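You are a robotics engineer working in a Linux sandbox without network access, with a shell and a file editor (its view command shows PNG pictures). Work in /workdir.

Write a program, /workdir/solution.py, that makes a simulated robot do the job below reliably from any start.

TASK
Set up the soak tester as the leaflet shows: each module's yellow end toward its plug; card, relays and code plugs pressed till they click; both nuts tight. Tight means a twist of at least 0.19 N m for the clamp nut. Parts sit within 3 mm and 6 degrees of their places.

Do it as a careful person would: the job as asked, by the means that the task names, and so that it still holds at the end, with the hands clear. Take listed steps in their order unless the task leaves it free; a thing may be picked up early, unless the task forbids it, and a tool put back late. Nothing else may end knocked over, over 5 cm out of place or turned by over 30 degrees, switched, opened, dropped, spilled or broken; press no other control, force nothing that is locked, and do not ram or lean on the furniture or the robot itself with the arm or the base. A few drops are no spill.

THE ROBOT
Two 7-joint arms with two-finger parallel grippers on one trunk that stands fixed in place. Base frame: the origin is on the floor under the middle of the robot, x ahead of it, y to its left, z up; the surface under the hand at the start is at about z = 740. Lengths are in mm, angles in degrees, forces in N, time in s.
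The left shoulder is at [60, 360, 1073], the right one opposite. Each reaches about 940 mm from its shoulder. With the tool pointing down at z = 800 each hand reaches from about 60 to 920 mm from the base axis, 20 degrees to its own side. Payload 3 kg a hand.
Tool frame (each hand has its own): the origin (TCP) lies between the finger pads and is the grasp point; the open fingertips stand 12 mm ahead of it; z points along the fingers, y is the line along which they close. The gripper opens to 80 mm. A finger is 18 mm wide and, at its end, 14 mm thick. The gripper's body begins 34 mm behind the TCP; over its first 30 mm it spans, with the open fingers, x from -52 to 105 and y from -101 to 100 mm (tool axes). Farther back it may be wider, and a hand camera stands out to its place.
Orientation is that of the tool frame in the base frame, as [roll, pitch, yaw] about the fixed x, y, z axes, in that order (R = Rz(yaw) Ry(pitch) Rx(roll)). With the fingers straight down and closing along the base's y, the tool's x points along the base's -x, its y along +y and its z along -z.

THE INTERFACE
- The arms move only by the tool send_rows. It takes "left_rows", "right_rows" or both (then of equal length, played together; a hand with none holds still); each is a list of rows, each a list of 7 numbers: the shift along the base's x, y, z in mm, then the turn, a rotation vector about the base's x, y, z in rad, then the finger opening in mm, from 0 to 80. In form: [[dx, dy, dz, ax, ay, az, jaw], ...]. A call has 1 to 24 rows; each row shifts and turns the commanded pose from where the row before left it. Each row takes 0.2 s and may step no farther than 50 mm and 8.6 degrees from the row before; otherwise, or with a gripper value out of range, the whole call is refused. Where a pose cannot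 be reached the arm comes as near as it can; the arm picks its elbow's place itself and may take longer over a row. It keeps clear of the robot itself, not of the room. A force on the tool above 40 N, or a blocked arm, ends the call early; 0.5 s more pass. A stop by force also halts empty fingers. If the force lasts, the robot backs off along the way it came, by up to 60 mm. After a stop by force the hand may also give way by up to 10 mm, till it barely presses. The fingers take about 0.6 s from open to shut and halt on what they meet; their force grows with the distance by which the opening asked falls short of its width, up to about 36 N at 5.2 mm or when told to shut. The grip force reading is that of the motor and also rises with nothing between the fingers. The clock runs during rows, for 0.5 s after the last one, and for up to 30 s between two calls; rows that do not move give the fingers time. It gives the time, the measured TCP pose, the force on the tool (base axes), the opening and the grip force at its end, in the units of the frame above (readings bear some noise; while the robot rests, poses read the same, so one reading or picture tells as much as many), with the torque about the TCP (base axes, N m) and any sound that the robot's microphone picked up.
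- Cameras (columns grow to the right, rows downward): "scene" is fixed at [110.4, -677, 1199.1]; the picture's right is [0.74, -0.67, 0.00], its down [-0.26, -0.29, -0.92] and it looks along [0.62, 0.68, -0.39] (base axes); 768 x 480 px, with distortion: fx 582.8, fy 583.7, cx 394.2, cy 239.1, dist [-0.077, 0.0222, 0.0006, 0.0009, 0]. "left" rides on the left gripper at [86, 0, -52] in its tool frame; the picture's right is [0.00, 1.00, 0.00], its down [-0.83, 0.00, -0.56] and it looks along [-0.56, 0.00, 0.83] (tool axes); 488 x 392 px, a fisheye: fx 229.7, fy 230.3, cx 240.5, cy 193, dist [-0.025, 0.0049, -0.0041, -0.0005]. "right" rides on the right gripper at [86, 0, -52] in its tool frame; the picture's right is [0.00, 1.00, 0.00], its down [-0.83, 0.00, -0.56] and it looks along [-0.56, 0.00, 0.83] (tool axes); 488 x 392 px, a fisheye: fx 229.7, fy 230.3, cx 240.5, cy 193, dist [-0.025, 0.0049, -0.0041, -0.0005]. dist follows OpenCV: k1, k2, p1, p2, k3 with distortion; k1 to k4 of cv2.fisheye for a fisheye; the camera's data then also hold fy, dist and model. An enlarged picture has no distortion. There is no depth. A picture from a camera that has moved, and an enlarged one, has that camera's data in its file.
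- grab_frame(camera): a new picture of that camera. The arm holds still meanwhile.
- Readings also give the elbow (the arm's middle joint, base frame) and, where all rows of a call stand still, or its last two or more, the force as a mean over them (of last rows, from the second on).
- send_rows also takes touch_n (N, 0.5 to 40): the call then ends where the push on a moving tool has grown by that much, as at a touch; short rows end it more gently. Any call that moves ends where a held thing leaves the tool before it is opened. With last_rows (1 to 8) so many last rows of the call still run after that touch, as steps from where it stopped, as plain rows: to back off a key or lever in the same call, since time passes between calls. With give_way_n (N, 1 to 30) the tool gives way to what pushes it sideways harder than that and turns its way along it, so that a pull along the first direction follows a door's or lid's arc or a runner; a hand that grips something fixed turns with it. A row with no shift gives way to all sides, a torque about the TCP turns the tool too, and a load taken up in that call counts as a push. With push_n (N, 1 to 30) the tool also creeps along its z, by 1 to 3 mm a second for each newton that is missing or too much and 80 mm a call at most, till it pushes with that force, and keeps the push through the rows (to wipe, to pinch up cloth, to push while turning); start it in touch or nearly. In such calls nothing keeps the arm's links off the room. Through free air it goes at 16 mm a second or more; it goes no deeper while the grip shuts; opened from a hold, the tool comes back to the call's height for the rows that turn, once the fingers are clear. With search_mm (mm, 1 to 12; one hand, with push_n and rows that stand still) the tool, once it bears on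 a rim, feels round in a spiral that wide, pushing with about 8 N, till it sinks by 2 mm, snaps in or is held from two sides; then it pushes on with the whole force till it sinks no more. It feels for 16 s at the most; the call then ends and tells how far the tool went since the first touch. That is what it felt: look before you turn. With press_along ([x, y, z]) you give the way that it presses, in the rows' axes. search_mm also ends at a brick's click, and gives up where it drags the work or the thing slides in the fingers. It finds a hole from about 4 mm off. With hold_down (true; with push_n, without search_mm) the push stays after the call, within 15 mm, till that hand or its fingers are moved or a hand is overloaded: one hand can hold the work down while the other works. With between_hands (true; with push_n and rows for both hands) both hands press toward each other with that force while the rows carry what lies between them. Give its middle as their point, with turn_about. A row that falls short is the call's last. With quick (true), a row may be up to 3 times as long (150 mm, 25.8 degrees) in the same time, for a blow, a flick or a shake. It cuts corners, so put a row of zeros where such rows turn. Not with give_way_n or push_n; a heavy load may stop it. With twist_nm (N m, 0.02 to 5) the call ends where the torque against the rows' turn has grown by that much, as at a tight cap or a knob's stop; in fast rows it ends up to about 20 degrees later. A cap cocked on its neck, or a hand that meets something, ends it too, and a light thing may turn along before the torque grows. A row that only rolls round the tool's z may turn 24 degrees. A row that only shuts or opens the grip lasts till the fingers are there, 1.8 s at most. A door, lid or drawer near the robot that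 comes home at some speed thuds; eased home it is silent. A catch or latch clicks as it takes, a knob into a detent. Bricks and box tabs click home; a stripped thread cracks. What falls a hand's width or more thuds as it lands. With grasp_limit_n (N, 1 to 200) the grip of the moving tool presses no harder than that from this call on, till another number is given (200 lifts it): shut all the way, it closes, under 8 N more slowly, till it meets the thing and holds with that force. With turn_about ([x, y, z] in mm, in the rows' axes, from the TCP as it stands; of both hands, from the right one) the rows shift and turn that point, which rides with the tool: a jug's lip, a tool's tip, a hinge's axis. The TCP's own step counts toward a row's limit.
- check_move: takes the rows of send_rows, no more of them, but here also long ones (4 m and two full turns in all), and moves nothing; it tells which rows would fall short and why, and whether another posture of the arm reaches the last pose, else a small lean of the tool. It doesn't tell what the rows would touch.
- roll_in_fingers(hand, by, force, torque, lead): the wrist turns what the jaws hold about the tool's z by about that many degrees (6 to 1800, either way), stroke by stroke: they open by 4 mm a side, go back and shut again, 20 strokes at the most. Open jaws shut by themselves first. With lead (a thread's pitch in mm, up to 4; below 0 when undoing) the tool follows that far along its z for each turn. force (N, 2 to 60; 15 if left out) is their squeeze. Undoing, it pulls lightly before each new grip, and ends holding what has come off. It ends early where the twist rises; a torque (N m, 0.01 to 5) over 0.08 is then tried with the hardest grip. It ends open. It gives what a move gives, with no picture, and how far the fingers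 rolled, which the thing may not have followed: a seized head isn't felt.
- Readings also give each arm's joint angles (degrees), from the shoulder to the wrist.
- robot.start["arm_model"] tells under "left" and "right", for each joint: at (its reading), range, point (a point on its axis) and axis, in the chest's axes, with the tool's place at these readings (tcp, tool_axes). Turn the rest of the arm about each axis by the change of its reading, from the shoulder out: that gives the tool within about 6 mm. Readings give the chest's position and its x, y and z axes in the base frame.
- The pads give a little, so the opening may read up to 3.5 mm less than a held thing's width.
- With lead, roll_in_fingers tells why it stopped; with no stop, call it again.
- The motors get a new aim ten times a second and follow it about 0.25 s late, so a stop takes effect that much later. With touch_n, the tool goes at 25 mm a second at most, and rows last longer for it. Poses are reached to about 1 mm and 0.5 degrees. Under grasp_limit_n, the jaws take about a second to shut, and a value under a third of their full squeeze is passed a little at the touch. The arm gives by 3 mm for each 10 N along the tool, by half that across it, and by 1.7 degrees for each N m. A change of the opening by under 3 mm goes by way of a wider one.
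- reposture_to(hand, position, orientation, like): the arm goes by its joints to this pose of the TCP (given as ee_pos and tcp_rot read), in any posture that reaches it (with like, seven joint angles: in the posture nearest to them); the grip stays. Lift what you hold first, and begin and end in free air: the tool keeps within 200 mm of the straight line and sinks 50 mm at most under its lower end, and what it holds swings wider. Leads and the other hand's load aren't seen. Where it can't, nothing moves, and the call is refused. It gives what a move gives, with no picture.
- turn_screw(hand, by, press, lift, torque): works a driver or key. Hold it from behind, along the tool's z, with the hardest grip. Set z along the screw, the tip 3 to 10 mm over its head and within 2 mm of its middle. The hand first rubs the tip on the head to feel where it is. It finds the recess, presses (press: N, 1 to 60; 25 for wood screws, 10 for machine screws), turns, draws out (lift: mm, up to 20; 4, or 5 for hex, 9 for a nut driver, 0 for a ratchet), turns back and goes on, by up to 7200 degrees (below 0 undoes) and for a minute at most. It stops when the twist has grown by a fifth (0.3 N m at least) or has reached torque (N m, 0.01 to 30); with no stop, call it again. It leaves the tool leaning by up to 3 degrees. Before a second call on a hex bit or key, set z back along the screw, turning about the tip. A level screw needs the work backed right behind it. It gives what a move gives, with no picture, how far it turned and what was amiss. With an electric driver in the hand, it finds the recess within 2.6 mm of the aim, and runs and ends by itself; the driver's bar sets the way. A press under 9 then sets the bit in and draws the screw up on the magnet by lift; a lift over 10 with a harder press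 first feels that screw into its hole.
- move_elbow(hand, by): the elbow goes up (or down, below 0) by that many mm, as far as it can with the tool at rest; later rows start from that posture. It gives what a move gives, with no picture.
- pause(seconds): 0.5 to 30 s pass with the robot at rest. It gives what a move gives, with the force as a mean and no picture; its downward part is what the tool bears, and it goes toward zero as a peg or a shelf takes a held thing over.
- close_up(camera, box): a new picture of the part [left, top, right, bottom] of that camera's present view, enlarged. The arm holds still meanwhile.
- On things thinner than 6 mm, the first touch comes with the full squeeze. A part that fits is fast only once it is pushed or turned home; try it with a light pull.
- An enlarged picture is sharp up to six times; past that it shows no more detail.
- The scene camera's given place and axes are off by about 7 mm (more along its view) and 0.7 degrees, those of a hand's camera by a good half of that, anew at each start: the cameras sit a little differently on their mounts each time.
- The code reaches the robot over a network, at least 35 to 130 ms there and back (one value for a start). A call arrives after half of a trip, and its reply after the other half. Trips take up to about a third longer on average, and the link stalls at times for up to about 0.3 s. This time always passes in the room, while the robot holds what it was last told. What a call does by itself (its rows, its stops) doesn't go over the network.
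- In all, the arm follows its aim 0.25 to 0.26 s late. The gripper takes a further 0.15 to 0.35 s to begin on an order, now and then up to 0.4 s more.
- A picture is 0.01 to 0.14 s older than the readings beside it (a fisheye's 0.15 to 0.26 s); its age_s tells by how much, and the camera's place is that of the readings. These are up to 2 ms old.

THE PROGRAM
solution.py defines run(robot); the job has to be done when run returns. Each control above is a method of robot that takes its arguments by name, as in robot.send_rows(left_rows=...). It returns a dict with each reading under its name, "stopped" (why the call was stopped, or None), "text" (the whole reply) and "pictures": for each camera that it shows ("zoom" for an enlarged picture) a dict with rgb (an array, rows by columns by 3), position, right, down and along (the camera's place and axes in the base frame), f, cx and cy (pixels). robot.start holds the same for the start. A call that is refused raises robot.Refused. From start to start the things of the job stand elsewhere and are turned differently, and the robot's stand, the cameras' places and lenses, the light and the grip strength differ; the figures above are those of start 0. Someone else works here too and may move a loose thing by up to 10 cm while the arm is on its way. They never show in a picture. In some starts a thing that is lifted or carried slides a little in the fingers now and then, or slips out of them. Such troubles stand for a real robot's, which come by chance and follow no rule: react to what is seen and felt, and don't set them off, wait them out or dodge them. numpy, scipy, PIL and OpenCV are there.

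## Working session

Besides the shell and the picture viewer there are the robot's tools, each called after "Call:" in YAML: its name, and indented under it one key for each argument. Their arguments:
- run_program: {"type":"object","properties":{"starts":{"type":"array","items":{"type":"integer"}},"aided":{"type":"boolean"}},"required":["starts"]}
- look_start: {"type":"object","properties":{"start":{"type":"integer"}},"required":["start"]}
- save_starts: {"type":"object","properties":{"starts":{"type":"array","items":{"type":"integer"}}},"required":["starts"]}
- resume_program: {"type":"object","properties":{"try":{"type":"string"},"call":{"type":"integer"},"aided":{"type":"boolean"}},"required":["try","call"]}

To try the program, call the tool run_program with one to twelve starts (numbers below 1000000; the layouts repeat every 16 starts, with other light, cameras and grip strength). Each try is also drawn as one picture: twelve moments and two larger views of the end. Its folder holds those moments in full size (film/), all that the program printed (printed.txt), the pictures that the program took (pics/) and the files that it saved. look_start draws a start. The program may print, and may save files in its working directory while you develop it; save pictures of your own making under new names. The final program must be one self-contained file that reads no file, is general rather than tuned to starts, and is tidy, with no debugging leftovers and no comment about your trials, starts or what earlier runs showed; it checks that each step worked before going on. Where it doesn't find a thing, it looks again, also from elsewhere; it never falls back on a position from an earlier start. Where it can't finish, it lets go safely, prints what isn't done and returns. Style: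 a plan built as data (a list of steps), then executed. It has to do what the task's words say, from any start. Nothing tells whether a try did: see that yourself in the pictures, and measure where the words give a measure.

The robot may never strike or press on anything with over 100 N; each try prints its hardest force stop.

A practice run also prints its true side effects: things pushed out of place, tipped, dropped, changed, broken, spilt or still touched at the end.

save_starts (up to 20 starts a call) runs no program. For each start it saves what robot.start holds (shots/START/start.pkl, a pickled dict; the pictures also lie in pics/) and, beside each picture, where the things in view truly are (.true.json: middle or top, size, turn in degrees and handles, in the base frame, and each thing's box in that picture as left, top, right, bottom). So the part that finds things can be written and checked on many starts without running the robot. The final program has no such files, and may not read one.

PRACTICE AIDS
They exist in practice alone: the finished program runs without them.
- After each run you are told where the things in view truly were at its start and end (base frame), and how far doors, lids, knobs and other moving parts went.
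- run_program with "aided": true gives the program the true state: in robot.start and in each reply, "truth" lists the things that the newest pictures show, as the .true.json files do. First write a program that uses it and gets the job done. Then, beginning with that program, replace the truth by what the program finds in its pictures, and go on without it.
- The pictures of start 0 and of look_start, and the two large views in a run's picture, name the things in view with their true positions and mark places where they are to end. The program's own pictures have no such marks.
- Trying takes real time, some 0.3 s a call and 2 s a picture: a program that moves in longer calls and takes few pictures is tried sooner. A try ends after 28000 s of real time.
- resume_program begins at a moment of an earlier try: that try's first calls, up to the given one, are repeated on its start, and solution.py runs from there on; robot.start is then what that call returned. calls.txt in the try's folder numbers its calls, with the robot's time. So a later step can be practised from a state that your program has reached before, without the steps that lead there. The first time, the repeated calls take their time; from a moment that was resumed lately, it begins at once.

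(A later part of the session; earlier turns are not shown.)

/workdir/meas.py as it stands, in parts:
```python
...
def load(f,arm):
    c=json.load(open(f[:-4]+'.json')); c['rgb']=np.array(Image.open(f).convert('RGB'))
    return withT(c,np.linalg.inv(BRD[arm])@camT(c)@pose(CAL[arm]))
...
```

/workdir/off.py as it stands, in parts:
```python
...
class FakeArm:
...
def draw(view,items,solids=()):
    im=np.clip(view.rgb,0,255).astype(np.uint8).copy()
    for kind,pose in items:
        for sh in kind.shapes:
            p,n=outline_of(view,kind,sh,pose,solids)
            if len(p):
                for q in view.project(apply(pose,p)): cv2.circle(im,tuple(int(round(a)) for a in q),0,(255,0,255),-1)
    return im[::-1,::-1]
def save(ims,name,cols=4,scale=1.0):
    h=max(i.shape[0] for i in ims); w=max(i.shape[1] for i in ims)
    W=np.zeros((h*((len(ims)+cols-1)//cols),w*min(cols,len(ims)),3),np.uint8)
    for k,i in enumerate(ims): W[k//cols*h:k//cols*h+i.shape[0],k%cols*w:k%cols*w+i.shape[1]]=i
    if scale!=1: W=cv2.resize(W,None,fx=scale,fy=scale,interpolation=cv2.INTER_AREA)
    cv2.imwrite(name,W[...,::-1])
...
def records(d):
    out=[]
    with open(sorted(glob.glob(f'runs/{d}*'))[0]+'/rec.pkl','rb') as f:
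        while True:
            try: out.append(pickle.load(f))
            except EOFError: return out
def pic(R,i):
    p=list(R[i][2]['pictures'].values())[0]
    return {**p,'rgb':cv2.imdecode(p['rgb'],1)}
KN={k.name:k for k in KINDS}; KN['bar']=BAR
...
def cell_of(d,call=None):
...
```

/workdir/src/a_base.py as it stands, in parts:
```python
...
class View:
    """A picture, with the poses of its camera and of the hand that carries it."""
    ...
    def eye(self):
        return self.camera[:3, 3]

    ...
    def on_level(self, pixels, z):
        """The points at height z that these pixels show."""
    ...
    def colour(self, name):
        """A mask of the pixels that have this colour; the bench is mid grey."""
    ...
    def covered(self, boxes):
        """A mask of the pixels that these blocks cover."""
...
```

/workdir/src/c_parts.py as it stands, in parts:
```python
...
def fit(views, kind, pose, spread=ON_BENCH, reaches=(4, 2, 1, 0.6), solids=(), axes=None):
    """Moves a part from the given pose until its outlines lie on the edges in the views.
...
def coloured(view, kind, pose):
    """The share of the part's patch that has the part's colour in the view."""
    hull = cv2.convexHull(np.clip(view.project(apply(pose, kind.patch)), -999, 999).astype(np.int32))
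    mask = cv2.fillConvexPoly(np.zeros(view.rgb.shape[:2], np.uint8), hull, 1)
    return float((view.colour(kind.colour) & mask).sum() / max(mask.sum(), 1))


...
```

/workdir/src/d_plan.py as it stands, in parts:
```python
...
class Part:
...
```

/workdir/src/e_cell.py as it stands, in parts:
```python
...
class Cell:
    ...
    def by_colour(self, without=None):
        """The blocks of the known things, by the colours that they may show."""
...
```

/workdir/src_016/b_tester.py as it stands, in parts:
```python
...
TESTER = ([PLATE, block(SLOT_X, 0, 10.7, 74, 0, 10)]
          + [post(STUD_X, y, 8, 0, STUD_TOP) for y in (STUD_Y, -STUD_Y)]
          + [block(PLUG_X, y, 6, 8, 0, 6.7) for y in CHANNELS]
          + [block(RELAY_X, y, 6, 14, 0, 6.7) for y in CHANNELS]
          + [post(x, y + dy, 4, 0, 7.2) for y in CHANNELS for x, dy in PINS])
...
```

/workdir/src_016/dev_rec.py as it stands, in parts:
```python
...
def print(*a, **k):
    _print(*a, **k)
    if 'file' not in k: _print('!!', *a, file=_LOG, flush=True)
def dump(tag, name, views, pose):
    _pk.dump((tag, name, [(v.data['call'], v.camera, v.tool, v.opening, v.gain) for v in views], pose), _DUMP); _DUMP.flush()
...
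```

Call:
run_program:
  starts: [32,33,34,35,36,37]

```text
start 32: the program ran to its end; ended at 1539 s after 783 calls; force stops 1, the hardest at 40 N; side effects: none; picture: runs/019_start32/film.png
truly, at the start (base frame, mm): test socket middle [614.0, 19.0, 745.0], turned -75.0 degrees; test socket middle [685.0, 115.0, 745.0], turned -122.0 degrees; test socket middle [823.0, 154.0, 745.0], turned -64.0 degrees; test socket middle [688.0, 200.0, 745.0], turned -62.0 degrees; reference module middle [620.0, 279.0, 744.0], turned -121.0 degrees; reference module middle [790.0, 374.0, 744.0], turned -111.0 degrees; reference module middle [740.0, 274.0, 744.0], turned -57.0 degrees; reference module middle [683.0, 350.0, 744.0], turned -99.0 degrees; clamp bar middle [913.0, 123.0, 757.0], turned -82.0 degrees; logger card middle [903.0, -392.0, 769.0], turned -111.0 degrees; relay middle [743.0, -256.0, 750.0], turned -107.0 degrees; relay middle [792.0, -270.0, 750.0], turned -82.0 degrees; relay middle [671.0, -253.0, 750.0], turned -86.0 degrees; relay middle [835.0, -330.0, 750.0], turned -73.0 degrees; code plug middle [597.0, -299.0, 748.0], turned -85.0 degrees; code plug middle [645.0, -131.0, 748.0], turned -115.0 degrees
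truly, at the end (base frame, mm): test socket middle [780.0, -26.0, 759.0], turned -90.0 degrees; test socket middle [780.0, -74.0, 759.0], turned -90.0 degrees; test socket middle [780.0, -123.0, 759.0], turned -90.0 degrees; test socket middle [780.0, 21.0, 759.0], turned -90.0 degrees; reference module middle [780.0, -123.0, 766.0], turned -90.0 degrees; reference module middle [779.0, -26.0, 766.0], turned -90.0 degrees; reference module middle [779.0, -75.0, 766.0], turned -90.0 degrees; reference module middle [780.0, 21.0, 766.0], turned -90.0 degrees; clamp bar middle [913.0, 123.0, 757.0], turned -82.0 degrees; logger card middle [619.0, -8.0, 743.0], turned -150.0 degrees; relay middle [743.0, -256.0, 750.0], turned -107.0 degrees; relay middle [792.0, -270.0, 750.0], turned -82.0 degrees; relay middle [671.0, -253.0, 750.0], turned -86.0 degrees; relay middle [835.0, -330.0, 750.0], turned -73.0 degrees; code plug middle [597.0, -299.0, 748.0], turned -85.0 degrees; code plug middle [645.0, -131.0, 748.0], turned -115.0 degrees
socket 3: test drop
module 3: the module is not where it was
module 4: test drop
card: test drop
card: the card is not where it was
card: no card is within reach
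card: no card is within reach
card: no card is within reach
card: no card is within reach
card: no card is within reach
NOT DONE card: given up

start 33: the program ran to its end; ended at 1302 s after 694 calls; force stops 1, the hardest at 40 N; side effects: none; picture: runs/019_start33/film.png
truly, at the start (base frame, mm): test socket middle [663.0, 27.0, 745.0], turned -111.0 degrees; test socket middle [668.0, 157.0, 745.0], turned -97.0 degrees; test socket middle [798.0, 154.0, 745.0], turned -81.0 degrees; test socket middle [804.0, 225.0, 745.0], turned -113.0 degrees; reference module middle [736.0, 237.0, 744.0], turned -119.0 degrees; reference module middle [650.0, 265.0, 744.0], turned -98.0 degrees; reference module middle [723.0, 291.0, 744.0], turned -69.0 degrees; reference module middle [804.0, 287.0, 744.0], turned -121.0 degrees; clamp bar middle [884.0, 277.0, 757.0], turned -94.0 degrees; logger card middle [929.0, -387.0, 769.0], turned -85.0 degrees; relay middle [691.0, -196.0, 750.0], turned -98.0 degrees; relay middle [793.0, -231.0, 750.0], turned -102.0 degrees; relay middle [751.0, -293.0, 750.0], turned -78.0 degrees; relay middle [661.0, -357.0, 750.0], turned -119.0 degrees; code plug middle [787.0, -360.0, 748.0], turned -82.0 degrees; code plug middle [693.0, -119.0, 748.0], turned -92.0 degrees
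truly, at the end (base frame, mm): test socket middle [780.0, -26.0, 759.0], turned -90.0 degrees; test socket middle [780.0, 22.0, 759.0], turned -90.0 degrees; test socket middle [780.0, -122.0, 759.0], turned -90.0 degrees; test socket middle [780.0, -74.0, 759.0], turned -90.0 degrees; reference module middle [780.0, -74.0, 766.0], turned -91.0 degrees; reference module middle [779.0, 22.0, 766.0], turned -90.0 degrees; reference module middle [780.0, -122.0, 766.0], turned -90.0 degrees; reference module middle [780.0, -26.0, 766.0], turned -90.0 degrees; clamp bar middle [884.0, 277.0, 757.0], turned -94.0 degrees; logger card middle [590.0, -88.0, 743.0], turned 180.0 degrees; relay middle [691.0, -196.0, 750.0], turned -98.0 degrees; relay middle [793.0, -231.0, 750.0], turned -102.0 degrees; relay middle [751.0, -293.0, 750.0], turned -78.0 degrees; relay middle [661.0, -357.0, 750.0], turned -119.0 degrees; code plug middle [787.0, -360.0, 748.0], turned -82.0 degrees; code plug middle [693.0, -119.0, 748.0], turned -92.0 degrees
socket 1: test drop
socket 4: test drop
module 2: test drop
module 4: test drop
card: test drop
card: the card is not where it was
card: no card is within reach
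card: the card is not where it was
card: no card is within reach
card: no card is within reach
card: no card is within reach
NOT DONE card: given up

start 34: the program ran to its end; ended at 2450 s after 1159 calls; force stops 0; side effects: none; picture: runs/019_start34/film.png
truly, at the start (base frame, mm): test socket middle [697.0, 113.0, 745.0], turned -55.0 degrees; test socket middle [709.0, 214.0, 745.0], turned -101.0 degrees; test socket middle [808.0, 155.0, 745.0], turned -81.0 degrees; test socket middle [774.0, 226.0, 745.0], turned -84.0 degrees; reference module middle [614.0, 199.0, 744.0], turned -80.0 degrees; reference module middle [709.0, 285.0, 744.0], turned -70.0 degrees; reference module middle [833.0, 229.0, 744.0], turned -61.0 degrees; reference module middle [837.0, 350.0, 744.0], turned -131.0 degrees; clamp bar middle [906.0, 214.0, 757.0], turned -82.0 degrees; logger card middle [859.0, -392.0, 769.0], turned -61.0 degrees; relay middle [688.0, -146.0, 750.0], turned -90.0 degrees; relay middle [698.0, -206.0, 750.0], turned -83.0 degrees; relay middle [679.0, -377.0, 750.0], turned -80.0 degrees; relay middle [765.0, -454.0, 750.0], turned -70.0 degrees; code plug middle [630.0, -299.0, 748.0], turned -83.0 degrees; code plug middle [750.0, -204.0, 748.0], turned -86.0 degrees
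truly, at the end (base frame, mm): test socket middle [780.0, -27.0, 759.0], turned 90.0 degrees; test socket middle [780.0, -122.0, 759.0], turned -90.0 degrees; test socket middle [780.0, -74.0, 759.0], turned -90.0 degrees; test socket middle [780.0, 21.0, 759.0], turned -90.0 degrees; reference module middle [779.0, 21.0, 766.0], turned -91.0 degrees; reference module middle [781.0, -26.0, 766.0], turned -90.0 degrees; reference module middle [780.0, -74.0, 766.0], turned -90.0 degrees; reference module middle [780.0, -122.0, 766.0], turned -90.0 degrees; clamp bar middle [788.0, -50.0, 771.0], turned -90.0 degrees; logger card middle [846.0, -50.0, 779.0], turned -90.0 degrees; relay middle [820.0, 22.0, 765.0], turned -91.0 degrees; relay middle [820.0, -26.0, 765.0], turned -90.0 degrees; relay middle [820.0, -74.0, 764.0], turned -90.0 degrees; relay middle [820.0, -122.0, 764.0], turned -90.0 degrees; code plug middle [738.0, 22.0, 763.0], turned -90.0 degrees; code plug middle [738.0, -26.0, 763.0], turned 90.0 degrees
socket 2: test drop
socket 3: test drop
module 1: test drop
module 3: the module does not go in
module 3: test drop
relay 1: test drop
white plug: test drop
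white plug: no white plug is within reach

start 35: the program ran to its end; ended at 1163 s after 651 calls; force stops 1, the hardest at 40 N; side effects: none; picture: runs/019_start35/film.png
truly, at the start (base frame, mm): test socket middle [596.0, 94.0, 745.0], turned -82.0 degrees; test socket middle [658.0, 230.0, 745.0], turned -75.0 degrees; test socket middle [687.0, 74.0, 745.0], turned -87.0 degrees; test socket middle [810.0, 133.0, 745.0], turned -112.0 degrees; reference module middle [766.0, 215.0, 744.0], turned -132.0 degrees; reference module middle [680.0, 356.0, 744.0], turned -99.0 degrees; reference module middle [837.0, 237.0, 744.0], turned -64.0 degrees; reference module middle [837.0, 320.0, 744.0], turned -108.0 degrees; clamp bar middle [887.0, 270.0, 757.0], turned -93.0 degrees; logger card middle [835.0, -347.0, 769.0], turned -79.0 degrees; relay middle [672.0, -217.0, 750.0], turned -112.0 degrees; relay middle [771.0, -225.0, 750.0], turned -59.0 degrees; relay middle [771.0, -348.0, 750.0], turned -121.0 degrees; relay middle [685.0, -454.0, 750.0], turned -71.0 degrees; code plug middle [628.0, -230.0, 748.0], turned -59.0 degrees; code plug middle [689.0, -146.0, 748.0], turned -58.0 degrees
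truly, at the end (base frame, mm): test socket middle [780.0, 22.0, 759.0], turned -90.0 degrees; test socket middle [780.0, -26.0, 759.0], turned 90.0 degrees; test socket middle [780.0, -74.0, 759.0], turned -90.0 degrees; test socket middle [780.0, -122.0, 759.0], turned 90.0 degrees; reference module middle [779.0, -122.0, 766.0], turned -90.0 degrees; reference module middle [780.0, -26.0, 766.0], turned -90.0 degrees; reference module middle [779.0, -74.0, 766.0], turned -91.0 degrees; reference module middle [781.0, 21.0, 766.0], turned -90.0 degrees; clamp bar middle [887.0, 270.0, 757.0], turned -93.0 degrees; logger card middle [875.0, -249.0, 743.0], turned -14.0 degrees; relay middle [672.0, -217.0, 750.0], turned -112.0 degrees; relay middle [771.0, -225.0, 750.0], turned -59.0 degrees; relay middle [771.0, -348.0, 750.0], turned -121.0 degrees; relay middle [685.0, -454.0, 750.0], turned -71.0 degrees; code plug middle [628.0, -230.0, 748.0], turned -59.0 degrees; code plug middle [689.0, -146.0, 748.0], turned -58.0 degrees
socket 1: test drop
socket 3: test drop
socket 3: the right arm was stopped: out of reach
card: test drop
card: no card is within reach
card: no card is within reach
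card: no card is within reach
card: no card is within reach
card: no card is within reach
card: no card is within reach
NOT DONE card: given up

start 36: the program ran to its end; ended at 2144 s after 1111 calls; force stops 0; side effects: none; picture: runs/019_start36/film.png
truly, at the start (base frame, mm): test socket middle [641.0, 74.0, 745.0], turned -114.0 degrees; test socket middle [712.0, 169.0, 745.0], turned -62.0 degrees; test socket middle [790.0, 162.0, 745.0], turned -122.0 degrees; test socket middle [785.0, 226.0, 745.0], turned -99.0 degrees; reference module middle [664.0, 245.0, 744.0], turned -99.0 degrees; reference module middle [719.0, 319.0, 744.0], turned -76.0 degrees; reference module middle [714.0, 250.0, 744.0], turned -107.0 degrees; reference module middle [787.0, 328.0, 744.0], turned -119.0 degrees; clamp bar middle [868.0, 230.0, 757.0], turned -94.0 degrees; logger card middle [918.0, -387.0, 769.0], turned -54.0 degrees; relay middle [688.0, -146.0, 750.0], turned -96.0 degrees; relay middle [662.0, -246.0, 750.0], turned -120.0 degrees; relay middle [743.0, -250.0, 750.0], turned -104.0 degrees; relay middle [676.0, -408.0, 750.0], turned -92.0 degrees; code plug middle [711.0, -343.0, 748.0], turned -97.0 degrees; code plug middle [644.0, -176.0, 748.0], turned -109.0 degrees
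truly, at the end (base frame, mm): test socket middle [780.0, 22.0, 759.0], turned -90.0 degrees; test socket middle [780.0, -26.0, 759.0], turned 90.0 degrees; test socket middle [780.0, -122.0, 759.0], turned 90.0 degrees; test socket middle [780.0, -74.0, 759.0], turned -90.0 degrees; reference module middle [780.0, -26.0, 766.0], turned -90.0 degrees; reference module middle [780.0, -74.0, 766.0], turned -90.0 degrees; reference module middle [780.0, 22.0, 766.0], turned -90.0 degrees; reference module middle [779.0, -122.0, 766.0], turned -90.0 degrees; clamp bar middle [677.0, -47.0, 753.0], turned 97.0 degrees; logger card middle [846.0, -50.0, 779.0], turned -90.0 degrees; relay middle [820.0, 22.0, 764.0], turned -90.0 degrees; relay middle [820.0, -74.0, 764.0], turned -90.0 degrees; relay middle [820.0, -122.0, 764.0], turned -90.0 degrees; relay middle [820.0, -26.0, 764.0], turned -90.0 degrees; code plug middle [738.0, 22.0, 763.0], turned -90.0 degrees; code plug middle [738.0, -26.0, 763.0], turned -91.0 degrees
socket 4: test drop
module 1: test drop
module 4: test drop
card: test drop
card: the card is not where it was
card: test drop
relay 4: test drop
clamp bar: test drop
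clamp bar: no clamp bar is within reach
clamp bar: no clamp bar is within reach
clamp bar: no clamp bar is within reach
clamp bar: no clamp bar is within reach
clamp bar: no clamp bar is within reach
clamp bar: no clamp bar is within reach
NOT DONE clamp bar: given up

start 37: the program ran to its end; ended at 2190 s after 1019 calls; force stops 0; side effects: none; picture: runs/019_start37/film.png
truly, at the start (base frame, mm): test socket middle [640.0, 154.0, 745.0], turned -80.0 degrees; test socket middle [707.0, 229.0, 745.0], turned -84.0 degrees; test socket middle [723.0, 121.0, 745.0], turned -83.0 degrees; test socket middle [810.0, 177.0, 745.0], turned -46.0 degrees; reference module middle [831.0, 272.0, 744.0], turned -89.0 degrees; reference module middle [766.0, 241.0, 744.0], turned -103.0 degrees; reference module middle [751.0, 289.0, 744.0], turned -104.0 degrees; reference module middle [758.0, 335.0, 744.0], turned -73.0 degrees; clamp bar middle [887.0, 232.0, 757.0], turned -92.0 degrees; logger card middle [894.0, -357.0, 769.0], turned -98.0 degrees; relay middle [775.0, -212.0, 750.0], turned -92.0 degrees; relay middle [820.0, -294.0, 750.0], turned -82.0 degrees; relay middle [661.0, -311.0, 750.0], turned -70.0 degrees; relay middle [656.0, -354.0, 750.0], turned -68.0 degrees; code plug middle [593.0, -269.0, 748.0], turned -133.0 degrees; code plug middle [615.0, -134.0, 748.0], turned -85.0 degrees
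truly, at the end (base frame, mm): test socket middle [780.0, 21.0, 759.0], turned -90.0 degrees; test socket middle [780.0, -26.0, 759.0], turned -90.0 degrees; test socket middle [780.0, -74.0, 759.0], turned -90.0 degrees; test socket middle [780.0, -122.0, 759.0], turned -90.0 degrees; reference module middle [780.0, 21.0, 766.0], turned -90.0 degrees; reference module middle [780.0, -122.0, 766.0], turned -90.0 degrees; reference module middle [779.0, -74.0, 766.0], turned -90.0 degrees; reference module middle [780.0, -27.0, 766.0], turned -90.0 degrees; clamp bar middle [788.0, -51.0, 771.0], turned -90.0 degrees; logger card middle [846.0, -50.0, 779.0], turned -90.0 degrees; relay middle [820.0, -122.0, 764.0], turned -90.0 degrees; relay middle [820.0, 22.0, 764.0], turned -90.0 degrees; relay middle [820.0, -26.0, 764.0], turned -90.0 degrees; relay middle [820.0, -74.0, 764.0], turned -90.0 degrees; code plug middle [738.0, 22.0, 763.0], turned -90.0 degrees; code plug middle [738.0, -26.0, 763.0], turned -90.0 degrees
socket 2: test drop
socket 2: the right arm was stopped: stopped in row 7 (right hand): the held thing left the tool; the commanded pose is 
socket 4: test drop
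module 3: test drop
relay 2: test drop
white plug: test drop
blue plug: the blue plug is not where it was
right nut: test drop
```

```bash
cd /workdir; for s in 32 33 35; do W=210 ./lg 019_start$s | sed -n '/^card call/,$p' | head -${N:-26}; echo; done
```

```text
card call 418 right final 3.6 [ 125.11 -341.87] -20 grip 60.0 [ 0. 0. 42.35] [ 0. -20. 0.]
 seen 3 [-0.03 -0.08 -0.4 ] 0.89 0.61 z -7.9
 grip 59.5 [ 0.03 0.09 -0.04] [-0. 0. -0.06] 0.76
!! card: test drop
TROUBLE call 431 [65.99 -9.5 59.99] [ 42. 75. -38. 53. 37. 44. 12.]
LOST card from [ 125.11 -341.87 -8. ] stop [65.89 -9.8 59.89] call 432 
survey 0 {'card': 1} [array([292.43, -17.58])]
 odd [array([66.76, -9.45, 40.04])] [array([82.16, 25.22, 9. ]), array([104.42, -71.4 , -5.8 ]), array([-63.2 , -87.54, 9. ]), array([-63.38, 87.7 , 9. ]), array([ 30.64, -120.72, 9. ]), array([176.56, 185.84, 
 locate card 172/0.28/64 168/0.19/43 locate card 309/0.27/65 201/0.32/65 -> None call 459
 REPOSTURE right [ 69. -66. -71. 139. -60. 84. 30.]
 locate card 1075/0.90/106 596/0.48/92 locate card 1075/0.90/106 668/0.95/104 -> (array([104.91, -70.3 , -4.54]), array([-0.96, 0. , -0.27]), -3) call 470
card call 470 right via [-171.33 59.62] [-0.98 0. -0.17] 14.9 [ 82.82 -69.14] -3 grip 60.0 [-8.49 0. 14.88] [166. 0. -69.]
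 seen 3 [-1.69 -0.07 -1.9 ] 0.85 0.86 z 1.2
 grip 59.1 [ 0. -0.03 -0.7 ] [-0.25 0. 0.35] 0.79
 PIVOT? 0.86
 hand [ 0.21 -0.33 -1.12] [-0.04 4.18 0.07] 0.87 59.1
 down 0.69 [ 36. 50. 3. 92. -44. 53. -51.]
 locate card 1177/0.79/84 1134/0.75/86 locate card 1210/0.80/85 773/0.81/86 -> (array([-161.56, 42.42, -11.26]), array([-1. , 0. , 0.08]), -60) call 496
card call 496 right final 19.6 [-172.98 62.29] -60 grip 60.0 [-11.89 0. 43.4 ] [ 90. -0. -156.]
 REPOSTURE right [ 125. 20. -141. 144. 16. 54. -26.]
!! card: the card is not where it was
TROUBLE call 500 [-229.39 61.78 78.05] [ 16. 34. 18. 112. 26. 38. -110.]
survey 1 {'card': 1} [array([292.43, -17.58])]
 odd [array([66.76, -9.45, 40.04])] [array([85.85, 61.97, 9. ]), array([-65.77, -4.79, 9. ]), array([207.94, 69.8 , -5.8 ]), array([ -53.52, -113.94, 9. ]), array([149.26, 107.25, -5.8 ]), array([-53.53, 71.69,
 locate card 46/0.21/150 60/0.17/48 locate card 39/0.37/144 39/0.33/148 -> None call 536
 locate card 63/0.22/18 46/0.21/56 locate card 93/0.30/28 101/0.26/157 -> None call 545

card call 445 right final 7.1 [ 151.78 -336.64] 5 grip 60.0 [ 0. 0. 42.89] [ 0. -30. 0.]
 seen 3 [ 0.1 -0.1 -0.24] 0.89 0.66 z -7.4
 grip 59.6 [-0. 0.02 -0.17] [-0. 0. 0.03] 0.68
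!! card: test drop
TROUBLE call 458 [66.18 0.62 60.21] [ 32. 66. -15. 64. 0. 25. 29.]
LOST card from [ 151.78 -336.64 -7.86] stop [66.28 0.52 60.31] call 459 
survey 0 {'card': 1} [array([231.09, 17.69])]
 odd [array([67.14, 0.7 , 39.79])] [array([103.01, -60.95, -5.8 ]), array([-64.54, 84.08, 9. ]), array([77.49, -1.96, 9. ]), array([154.32, 97.22, -5.8 ]), array([-62.13, -90.82, 9. ]), array([169.7 , -85.14, -
 locate card 1105/0.98/107 1104/0.98/107 locate card 1106/0.98/107 674/0.97/104 -> (array([103.78, -60.28, -4.6 ]), array([-0.96, 0. , -0.29]), -3) call 487
card call 487 right via [-190. -17.35] [-0.98 0. -0.17] 14.8 [ 81.77 -59.3 ] -3 grip 60.0 [-8.49 0. 14.88] [166. 0. -69.]
 seen 3 [-1.26 0.1 -1.25] 0.86 0.87 z 2.2
 grip 59.2 [-0. -0.08 0.73] [ 0.11 0. -0.17] 0.85
 PIVOT? 0.86
 hand [ 0.04 -0.06 -3.64] [-0.03 5.68 0.04] 0.87 59.2
 down 1.42 [ 46. 46. -14. 100. -17. 54. -43.]
 locate card 1229/0.77/85 locate card 1230/0.77/85 848/0.80/88 -> (array([-190.28, -38.01, -11.66]), array([-1. , -0. , 0.09]), -90) call 513
card call 513 right final 20.3 [-190.25 -15.1 ] -90 grip 60.0 [-12.64 0. 42.1 ] [ 90. -0. -156.]
 REPOSTURE right [ 121. 21. -137. 144. 18. 54. -29.]
!! card: the card is not where it was
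TROUBLE call 519 [-140.74 12.15 77.9 ] [ 17. 36. 10. 107. 34. 31. -94.]
survey 1 {} [array([231.09, 17.69])]
 -> None call 547
!! card: no card is within reach
TROUBLE call 547 [-69.79 439.66 201.42] [ -7. 25. 5. 102. -3. 54. -1.]
survey 2 {'card': 1} [array([231.09, 17.69])]
 odd [array([67.14, 0.7 , 39.79])] [array([167.38, -58.12, -5.8 ]), array([154.41, 95.98, -5.8 ]), array([-60.17, 23.76, -5.8 ]), array([-58.96, -61.52, 9. ]), array([-54.79, 111.27, 9. ]), array([-193.4 , -54.

card call 423 right final 3.4 [ 56.15 -296.6 ] 11 grip 60.0 [ 0. 0. 42.35] [ 0. -20. 0.]
 seen 3 [-0.11 0.05 0.53] 0.87 0.71 z -7.8
 grip 59.6 [ 0.02 -0.11 -0.18] [-0.02 0. 0.09] 0.71
!! card: test drop
TROUBLE call 436 [ 60.56 -171.37 57.82] [ 4. 56. 8. 77. -15. 29. 13.]
LOST card from [ 56.15 -296.6 -7.84] stop [ 60.46 -171.87 57.42] call 437 
survey 0 {'card': 1} [array([279.85, 99.02])]
 odd [array([ 60.14, -171.61, 36.93])] [array([ 33.61, -128.65, 9. ]), array([ 86.88, -202.55, -5.8 ]), array([-63.63, -89.23, 9. ]), array([-63. , 89.73, 9. ]), array([-226.49, -54.23, -5.8 ]), array([ 28.46, 
 locate card 17/0.24/148 38/0.11/50 locate card 107/0.28/29 103/0.27/30 -> None call 465
 locate card 1035/0.70/85 271/0.36/88 locate card 1033/0.70/85 673/0.73/86 -> (array([ 95.13, -199.06, -11.22]), array([-1. , 0. , 0.08]), 76) call 474
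!! card: no card is within reach
TROUBLE call 474 [ 69.71 -184.82 117.14] [ 46. 67. -50. 73. 25. 41. 52.]
survey 1 {'card': 1} [array([279.85, 99.02])]
 odd [array([ 60.14, -171.61, 36.93])] [array([ 86.37, -201.13, -5.8 ]), array([ -56.49, -130.27, 9. ]), array([-63.81, -48.34, 9. ]), array([-63.17, 54.71, 9. ]), array([-224.76, -244.48, -5.8 ]), array([-224.
 locate card 1142/0.78/85 1141/0.77/85 locate card 1143/0.78/85 768/0.84/86 -> (array([ 95.07, -199.13, -11.43]), array([-1. , 0.01, 0.08]), 76) call 511
!! card: no card is within reach
TROUBLE call 511 [ 69.27 -184.48 116.85] [ 50. 74. -61. 71. 41. 46. 46.]
 REPOSTURE right [ 104. 30. -121. 142. 31. 58. -38.]
survey 2 {'card': 1, 'white plug': 1} [array([279.85, 99.02])]
 odd [array([ 60.14, -171.61, 36.93])] [array([ 86.29, -198.74, -5.8 ]), array([ -53.01, -113.62, 9. ]), array([-65.86, -52.32, 9. ]), array([-59.93, 27.06, -5.8 ]), array([-46.57, 115.2 , 9. ]), array([-227.7 
 locate card 1162/0.79/85 704/0.77/87 locate card 1168/0.79/85 704/0.77/86 -> (array([ 94.83, -199.09, -11.26]), array([-1. , 0. , 0.08]), 76) call 541
!! card: no card is within reach
TROUBLE call 541 [ 68.47 -181.77 116.87] [ 44. 65. -47. 73. 21. 41. 54.]
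survey 3 {'card': 1} [array([279.85, 99.02])]
 odd [array([ 60.14, -171.61, 36.93])] [array([ 32.75, -129.68, 9. ]), array([ 86.83, -202.59, -5.8 ]), array([-63.83, -85.79, 9. ]), array([-63.33, 87.44, 9. ]), array([-226.36, -228.33, -5.8 ]), array([-226.3
 locate card locate card 204/0.14/3 139/0.12/4 -> None call 570
```

```bash
cd /workdir && cat >> off.py <<'EOF'
def pick(d,want,names=None):
    R=records(d); out=[]
    with open(sorted(glob.glob(f'runs/{d}*'))[0]+'/dump.pkl','rb') as f:
        while True:
            try: tag,name,vs,pose=pickle.load(f)
            except EOFError: return out
            if tag not in want or names and name not in names: continue
            views=[]
            for call,cam,tool,op,gain in vs:
                v=View(pic(R,call),FakeArm(np.eye(4),np.eye(4),gain,op)); v.camera,v.tool=cam,tool; v.call=call; v.arm=R[call][1]['camera']; views.append(v)
            out.append((tag,KN[name],views,pose))
def tile(v,items=(),solids=(),size=300): return cv2.resize(draw(v,items,solids),(size,size),interpolation=cv2.INTER_AREA)
EOF
cat > t4.py <<'EOF'
from off import *
ims=[]
for s in (32,33,36):
    for tag,kind,views,pose in pick(f'019_start{s}',['miss'],['card'])[:1]:
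        f=fit(views,kind,pose,(6,6,1,3,3,15),(3,1.5,0.7),TESTER)
        print(s,len(views),f.share,f.last_share,(f.pose-pose)[:3,3],[v.call for v in views], coloured(views[0],kind,f.pose))
        ims+=[tile(v,[(kind,f.pose)],TESTER,400) for v in views[-2:]]
save(ims,'/tmp/a.png',3)
EOF
python t4.py; W=210 ./lg 019_start36 | sed -n '/^card call/,/^relay 1/p' | cut -c1-190; W=210 ./lg 019_start36 | sed -n '/^clamp bar call/,$p' | head -14
```

```text
32 1 0.8375870069605569 0.8375870069605569 [ 0.35  0.48 -1.12] [500] 0.5242531567600862
33 2 0.5447598253275109 0.5425531914893617 [-0.12  0.19  0.08] [517, 519] 0.5576240180781233
36 1 0.7409420289855072 0.7409420289855072 [ 3.14  0.62 -4.73] [511] 0.011785277146354257
card call 466 right final 8.9 [ 139.93 -335.91] 36 grip 60.0 [ 0. 0. 42.99] [ 0. -35. 0.]
 seen 3 [ 0.27 -0.17 -0.39] 0.78 0.49 z -6.2
 grip 59.3 [-0.27 0.36 -1.51] [-0.37 -0. 0.09] 0.65
!! card: test drop
TROUBLE call 479 [ 65.81 -336.6 58.51] [-17. 55. 18. 89. 3. 7. -31.]
LOST card from [ 139.93 -335.91 -7.81] stop [ 65.61 -336.6 59.71] call 480 
survey 0 {'card': 1} [array([283.11, -76.43])]
 odd [array([ 65.16, -336.56, 36.52])] [array([ 133.32, -329. , -5.8 ]), array([-63.11, -90.97, 9. ]), array([ 33.96, -119.92, 9. ]), array([186.35, 4.64, -5.8 ]), array([-64.05, 84.57, 9. ]
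 REPOSTURE left [ 110. 26. -127. 143. 25. 56. -34.]
 locate card 1251/0.79/61 754/0.58/71 locate card 1244/0.79/61 816/0.84/61 -> (array([ 106.53, -336.87, -2.46]), array([-0.87, -0. , 0.49]), 34) call 509
card call 509 right via [-171.46 -59.84] [-1. 0. 0.09] 11.9 [ 89.97 -348.14] 34 grip 60.0 [-10.6 0. 40.35] [ 0. -80. 0.]
!! card: the card is not where it was
TROUBLE call 511 [ 119.39 -267.35 131.32] [ 5. 62. -7. 55. 22. 49. -44.]
survey 1 {'card': 1} [array([283.11, -76.43])]
 odd [array([ 65.16, -336.56, 36.52])] [array([ 106.03, -337.87, -5.8 ]), array([ -59.56, -126.76, 9. ]), array([-224.26, -202.95, -5.8 ]), array([-63.42, -49.9 , 9. ]), array([-224.72, -367
 locate card 1103/0.79/59 1100/0.79/59 locate card 1100/0.79/59 700/0.85/62 -> (array([ 106.81, -336.97, -2.95]), array([-0.86, -0. , 0.51]), 34) call 548
card call 548 right via [-171.46 -59.84] [-1. 0. 0.09] 12.3 [ 90.48 -348.08] 34 grip 60.0 [-10.6 0. 40.35] [ 0. -80. 0.]
 seen 3 [-0.09 -0.12 0.01] 0.79 0.75 z -13.7
 grip 59.1 [-0.03 0.04 -0.17] [-0.09 0. 0.17] 0.72
!! card: test drop
TROUBLE call 561 [ 4.33 -204.43 40.6 ] [ 27. 53. -23. 87. 35. 38. -58.]
LOST card from [ 90.48 -348.08 -14.73] stop [ 4.33 -204.53 39.8 ] call 562 
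survey 2 {'card': 1} [array([283.11, -76.43])]
 odd [array([ -4.73, -214.46, 24.15])] [array([ 31.5 , -255.21, -5.8 ]), array([-59.14, -61.71, 9. ]), array([-227.5 , -93.58, -5.8 ]), array([-60.27, 25.9 , -5.8 ]), array([188.46, -5.02, -
 locate card 1147/0.81/91 1147/0.81/91 locate card 1146/0.81/91 665/0.77/91 -> (array([ 32.14, -254.21, -4.46]), array([-0.98, -0.22, -0.01]), 33) call 590
card call 590 right via [-140.08 -51.5 ] [-0.98 -0.17 0. ] 18.1 [ 16.03 -270.62] 33 grip 46.0 [ -7.81 -11.41 23. ] [ 76. -58. -58.]
 seen 3 [-0.08 0.04 -0.44] 0.78 0.88 z -4.4
 grip 45.3 [ 0.16 0.19 -0.01] [-0.06 -0. 0.04] 0.73
 PIVOT? 0.78
 hand [ 0.12 2.07 -2.48] [-0.1 -2.54 0.59] 0.76 45.3
 down -4.35 [ 60. 53. -36. 100. 34. 47. -53.]
 locate card 1226/0.88/84 locate card 1226/0.88/84 825/0.83/86 -> (array([-159.26, -42.74, -12.22]), array([-0.99, -0. , 0.1 ]), 150) call 616
card call 616 left final 20.9 [-139.38 -54.06] 150 grip 60.0 [-12.64 0. 42.1 ] [ 90. -0. -156.]
 REPOSTURE right [ 112. 25. -128. 143. 23. 56. -33.]
 seen 3 [-0.28 -0.02 1.18] 0.62 0.78 z -11.4
 grip 58.9 [-0.31 -0.56 0.93] [-0.23 0. 0.17] 0.54
 PIVOT? 0.78
 hand [ 2.08 -0.43 1.92] [-0.04 2.4 0.06] 0.94 59.1
 over (0, 0) [ 0.03 -0.03] left 6.28 of 0.0 [ 0.24 -0.33] [0.3 0.2 0.9] 
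 over (1.1, 0) [-0.47 0.28] left -0.09 of 0.0 [0.74 0.18] [ 2.1 -1.1 1.8] snap
relay 1 call 643 left final 4.7 [-91.79 -96.34] -6 grip 22.0 [ 0. 0. 20.02] [ 0. -16. 0.]
clamp bar call 872 left via [-130. 100.] [0. 0. 1.] 4.4 [ 88.43 279.69] -5 grip 20.0 [ 0. 0. 29.] [-11. -11. 90.]
 seen 3 [ 0.13 0.02 -0.14] 0.81 0.84 z -16.1
 grip 19.0 [-0.28 -0.21 1.16] [0.02 0.47 0.02] 1.0
 hand [-0.06 -0.17 -0.06] [0.09 0.01 0.02] 1.0 19.0
 down -1.2 [ 3. 56. 30. 84. -21. 59. -53.]
clamp bar call 891 right final 3.5 [-130. 100.] 0 grip 18.0 [ 0. 0. 29.6] [ 3. -3. 90.]
 seen 3 [ 0.07 -0.01 -0.1 ] 0.79 1.0 z -14.6
 grip 17.7 [ 0.15 0.03 -0.36] [-0.01 0.04 -0.1 ] 1.0
!! clamp bar: test drop
TROUBLE call 905 [-21.62 -0.29 77.66] snap [ 21. 55. 4. 69. 1. 54. -68.]
LOST clamp bar from [-130. 100. -13.8] stop [-21.82 -0.89 78.16] call 906 snap
survey 0 {'clamp bar': 1} [array([283.11, -76.43])]
 odd [array([-21.47, 0.16, 63.8 ])] [array([-100.44, -90.91, -5.8 ])]
 locate clamp bar 429/0.88/106 223/0.46/104 locate clamp bar 430/0.88/106 -> (array([-102.26, 3.07, -1.56]), array([ 0.96, -0. , -0.28]), 7) call 934
```

View /tmp/a.png

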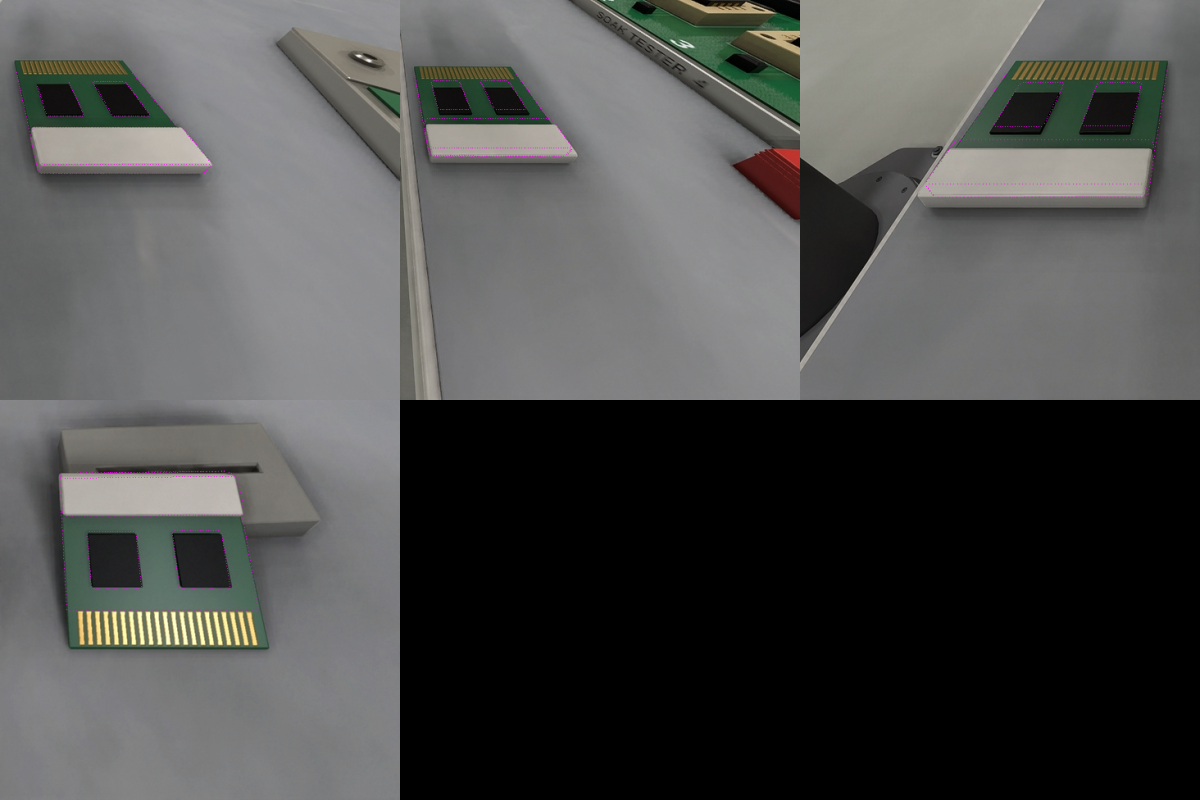

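```bash
cd /workdir && W=200 ./lg 019_start34 | sed -n '/^white plug call/,/^blue plug/p' | cut -c1-250 | head -20; cat > t4.py <<'EOF'
from off import *
import off
ims=[]
cell=cell_of('019_start32')
for s,k in ((32,-5),(34,-2)):
    D=pick(f'019_start{s}',['survey'])
    tag,kind,views,info=D[k]; cell=cell_of(f'019_start{s}')
    cell.parts=[Part(KN[a],p) for a,p in info]; known=cell.by_colour()
    zs=[v for v in views if v.data.get('model')!='fisheye']
    zs=sorted(zs,key=lambda v:np.linalg.norm(v.on_level(v.size/2,0)[0]-[-60,0,0]))[:3]
    for v in zs:
        im=np.clip(v.rgb,0,255).astype(np.uint8).copy()
        m=v.colour('white')&~v.covered(known['white']); im[m>0]=(255,0,255)
        m=v.colour('green')&~v.covered(known['green']); im[m>0]=(255,255,0)
        ims.append(cv2.resize(im[::-1,::-1],(480,480),interpolation=cv2.INTER_AREA))
save(ims,'/tmp/a.png',3)
R=records('019_start36')
for i in range(886,906): 
    r=R[i][2]; print(i,R[i][0],r.get('right_wrist_force'),r.get('right_width'),r.get('left_wrist_force'),r.get('left_width'),r.get('left_wrist_torque'))
EOF
python t4.py
```

```text
white plug call 814 right final 0.8 [ -65.1 -321.25] 38 grip 15.0 [ 0. 0. 16.] [0. 0. 0.]
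 seen 3 [0.08 0.05 0. ] 0.92 1.0 z -14.0
 grip 14.4 [ 0. -0.01 0.81] [ 0.05 0. -0.07] 0.85
!! white plug: test drop
TROUBLE call 828 [-43.26 -33.13 29.94] snap [23. 54. -0. 78. 1. 47. 20.]
LOST white plug from [ -65.1 -321.25 -13.66] stop [-42.56 -33.93 28.94] call 829 snap
survey 0 {'white plug': 1} [array([277.24, 13.05])]
 odd [array([-43.29, -33.12, 22.91])] [array([-49.51, -87.38, 9. ]), array([ -12.19, -116.1 , 9. ]), array([ 28.17, -117.41, 9. ]), array([ -35.69, -117.31, 9. ]), array([ 30.06, 117.92, 9. ]), array(
 locate white plug 166/0.35/53 140/0.36/132 locate white plug 168/0.35/53 149/0.35/60 -> None call 857
 REPOSTURE right [ 117. 23. -133. 143. 21. 54. -30.]
 locate white plug 59/0.15/128 58/0.15/131 locate white plug 94/0.19/41 71/0.18/131 -> None call 867
 locate white plug 39/0.12/123 40/0.12/103 locate white plug 80/0.21/64 68/0.18/39 -> None call 876
 locate white plug 86/0.20/80 locate white plug 104/0.21/40 80/0.19/79 -> None call 885
!! white plug: no white plug is within reach
TROUBLE call 885 [-47.27 -27.29 114.04] snap [ 73. 66. -60. 89. 33. 44. 60.]
 REPOSTURE right [ 115. 24. -131. 143. 22. 56. -32.]
survey 1 {'white plug': 1} [array([277.24, 13.05])]
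 odd [array([-43.29, -33.12, 22.91])] [array([-49.87, -91.67, 9. ]), array([ -62.37, -119.63, 9. ]), array([-65.91, -1.88, 9. ]), array([-65.54, 84.31, 9. ]), array([-56.58, -52.73, 9. ]), array([ -13
 locate white plug 165/0.36/107 134/0.32/103 locate white plug 294/0.70/91 192/0.51/118 -> (array([-51.82, -88.12, 7.41]), array([-0., -1., 0.]), 8) call 924
white plug call 924 right via [-128.55 -82.52] [ 0. -0.34 0.94] 19.5 [-50.57 -96.53] 8 grip 12.0 [ 0. -10.61 12.74] [ 35. -35. 85.]
886 send_rows [0.5, 0.2, 0.3] 19.5 [-0.5, 0.7, -3.2] 19.0 [0.03, -0.01, 0.0]
887 close_up None None None None None
888 send_rows [0.7, 0.6, 0.4] 19.5 [0.6, -0.2, -1.8] 19.0 [-0.01, 0.05, -0.03]
889 send_rows [0.3, -0.4, -0.3] 19.5 [0.3, -0.3, 1.6] 18.7 [0.09, -0.05, 0.01]
890 send_rows [0.1, 0.4, 1.0] 19.5 [0.4, 0.7, 0.1] 24.3 [-0.02, -0.02, -0.02]
891 send_rows [0.4, -0.5, 0.0] 19.5 [0.7, 0.4, -0.3] 24.3 [-0.03, -0.01, 0.05]
892 send_rows [-0.1, 0.9, -0.1] 19.5 [-0.1, -0.6, 0.6] 24.3 [0.0, 0.02, 0.01]
893 send_rows [0.8, -0.4, -0.5] 79.8 [0.1, 0.1, -0.3] 24.3 [0.02, 0.02, 0.03]
894 close_up None None None None None
895 send_rows [-0.5, -0.1, -0.3] 79.8 [-0.5, 0.4, -0.7] 24.3 [-0.01, -0.02, -0.02]
896 close_up None None None None None
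897 send_rows [-0.3, -0.1, -0.1] 26.8 [0.6, 0.8, -1.0] 24.3 [0.03, -0.04, 0.01]
898 send_rows [-0.4, -0.5, -0.2] 26.8 [0.6, 0.1, 0.1] 24.3 [0.0, 0.03, 0.0]
899 close_up None None None None None
900 send_rows [0.7, -0.1, 0.1] 26.8 [0.1, 0.4, -0.6] 24.3 [0.03, -0.01, 0.02]
901 send_rows [-0.3, -0.6, 0.3] 17.7 [-0.1, 0.6, 0.3] 24.3 [-0.03, -0.01, 0.01]
902 close_up None None None None None
903 send_rows [0.4, 0.6, -1.6] 17.7 [-0.2, 0.0, 0.4] 24.3 [-0.03, 0.02, 0.02]
904 send_rows [-0.2, 1.1, -0.1] 20.6 [-0.2, -0.1, 0.5] 24.3 [-0.01, -0.01, 0.01]
905 send_rows [-1.0, 0.6, -0.7] 23.5 [-0.4, -0.2, 0.7] 24.3 [-0.02, 0.01, -0.01]
```

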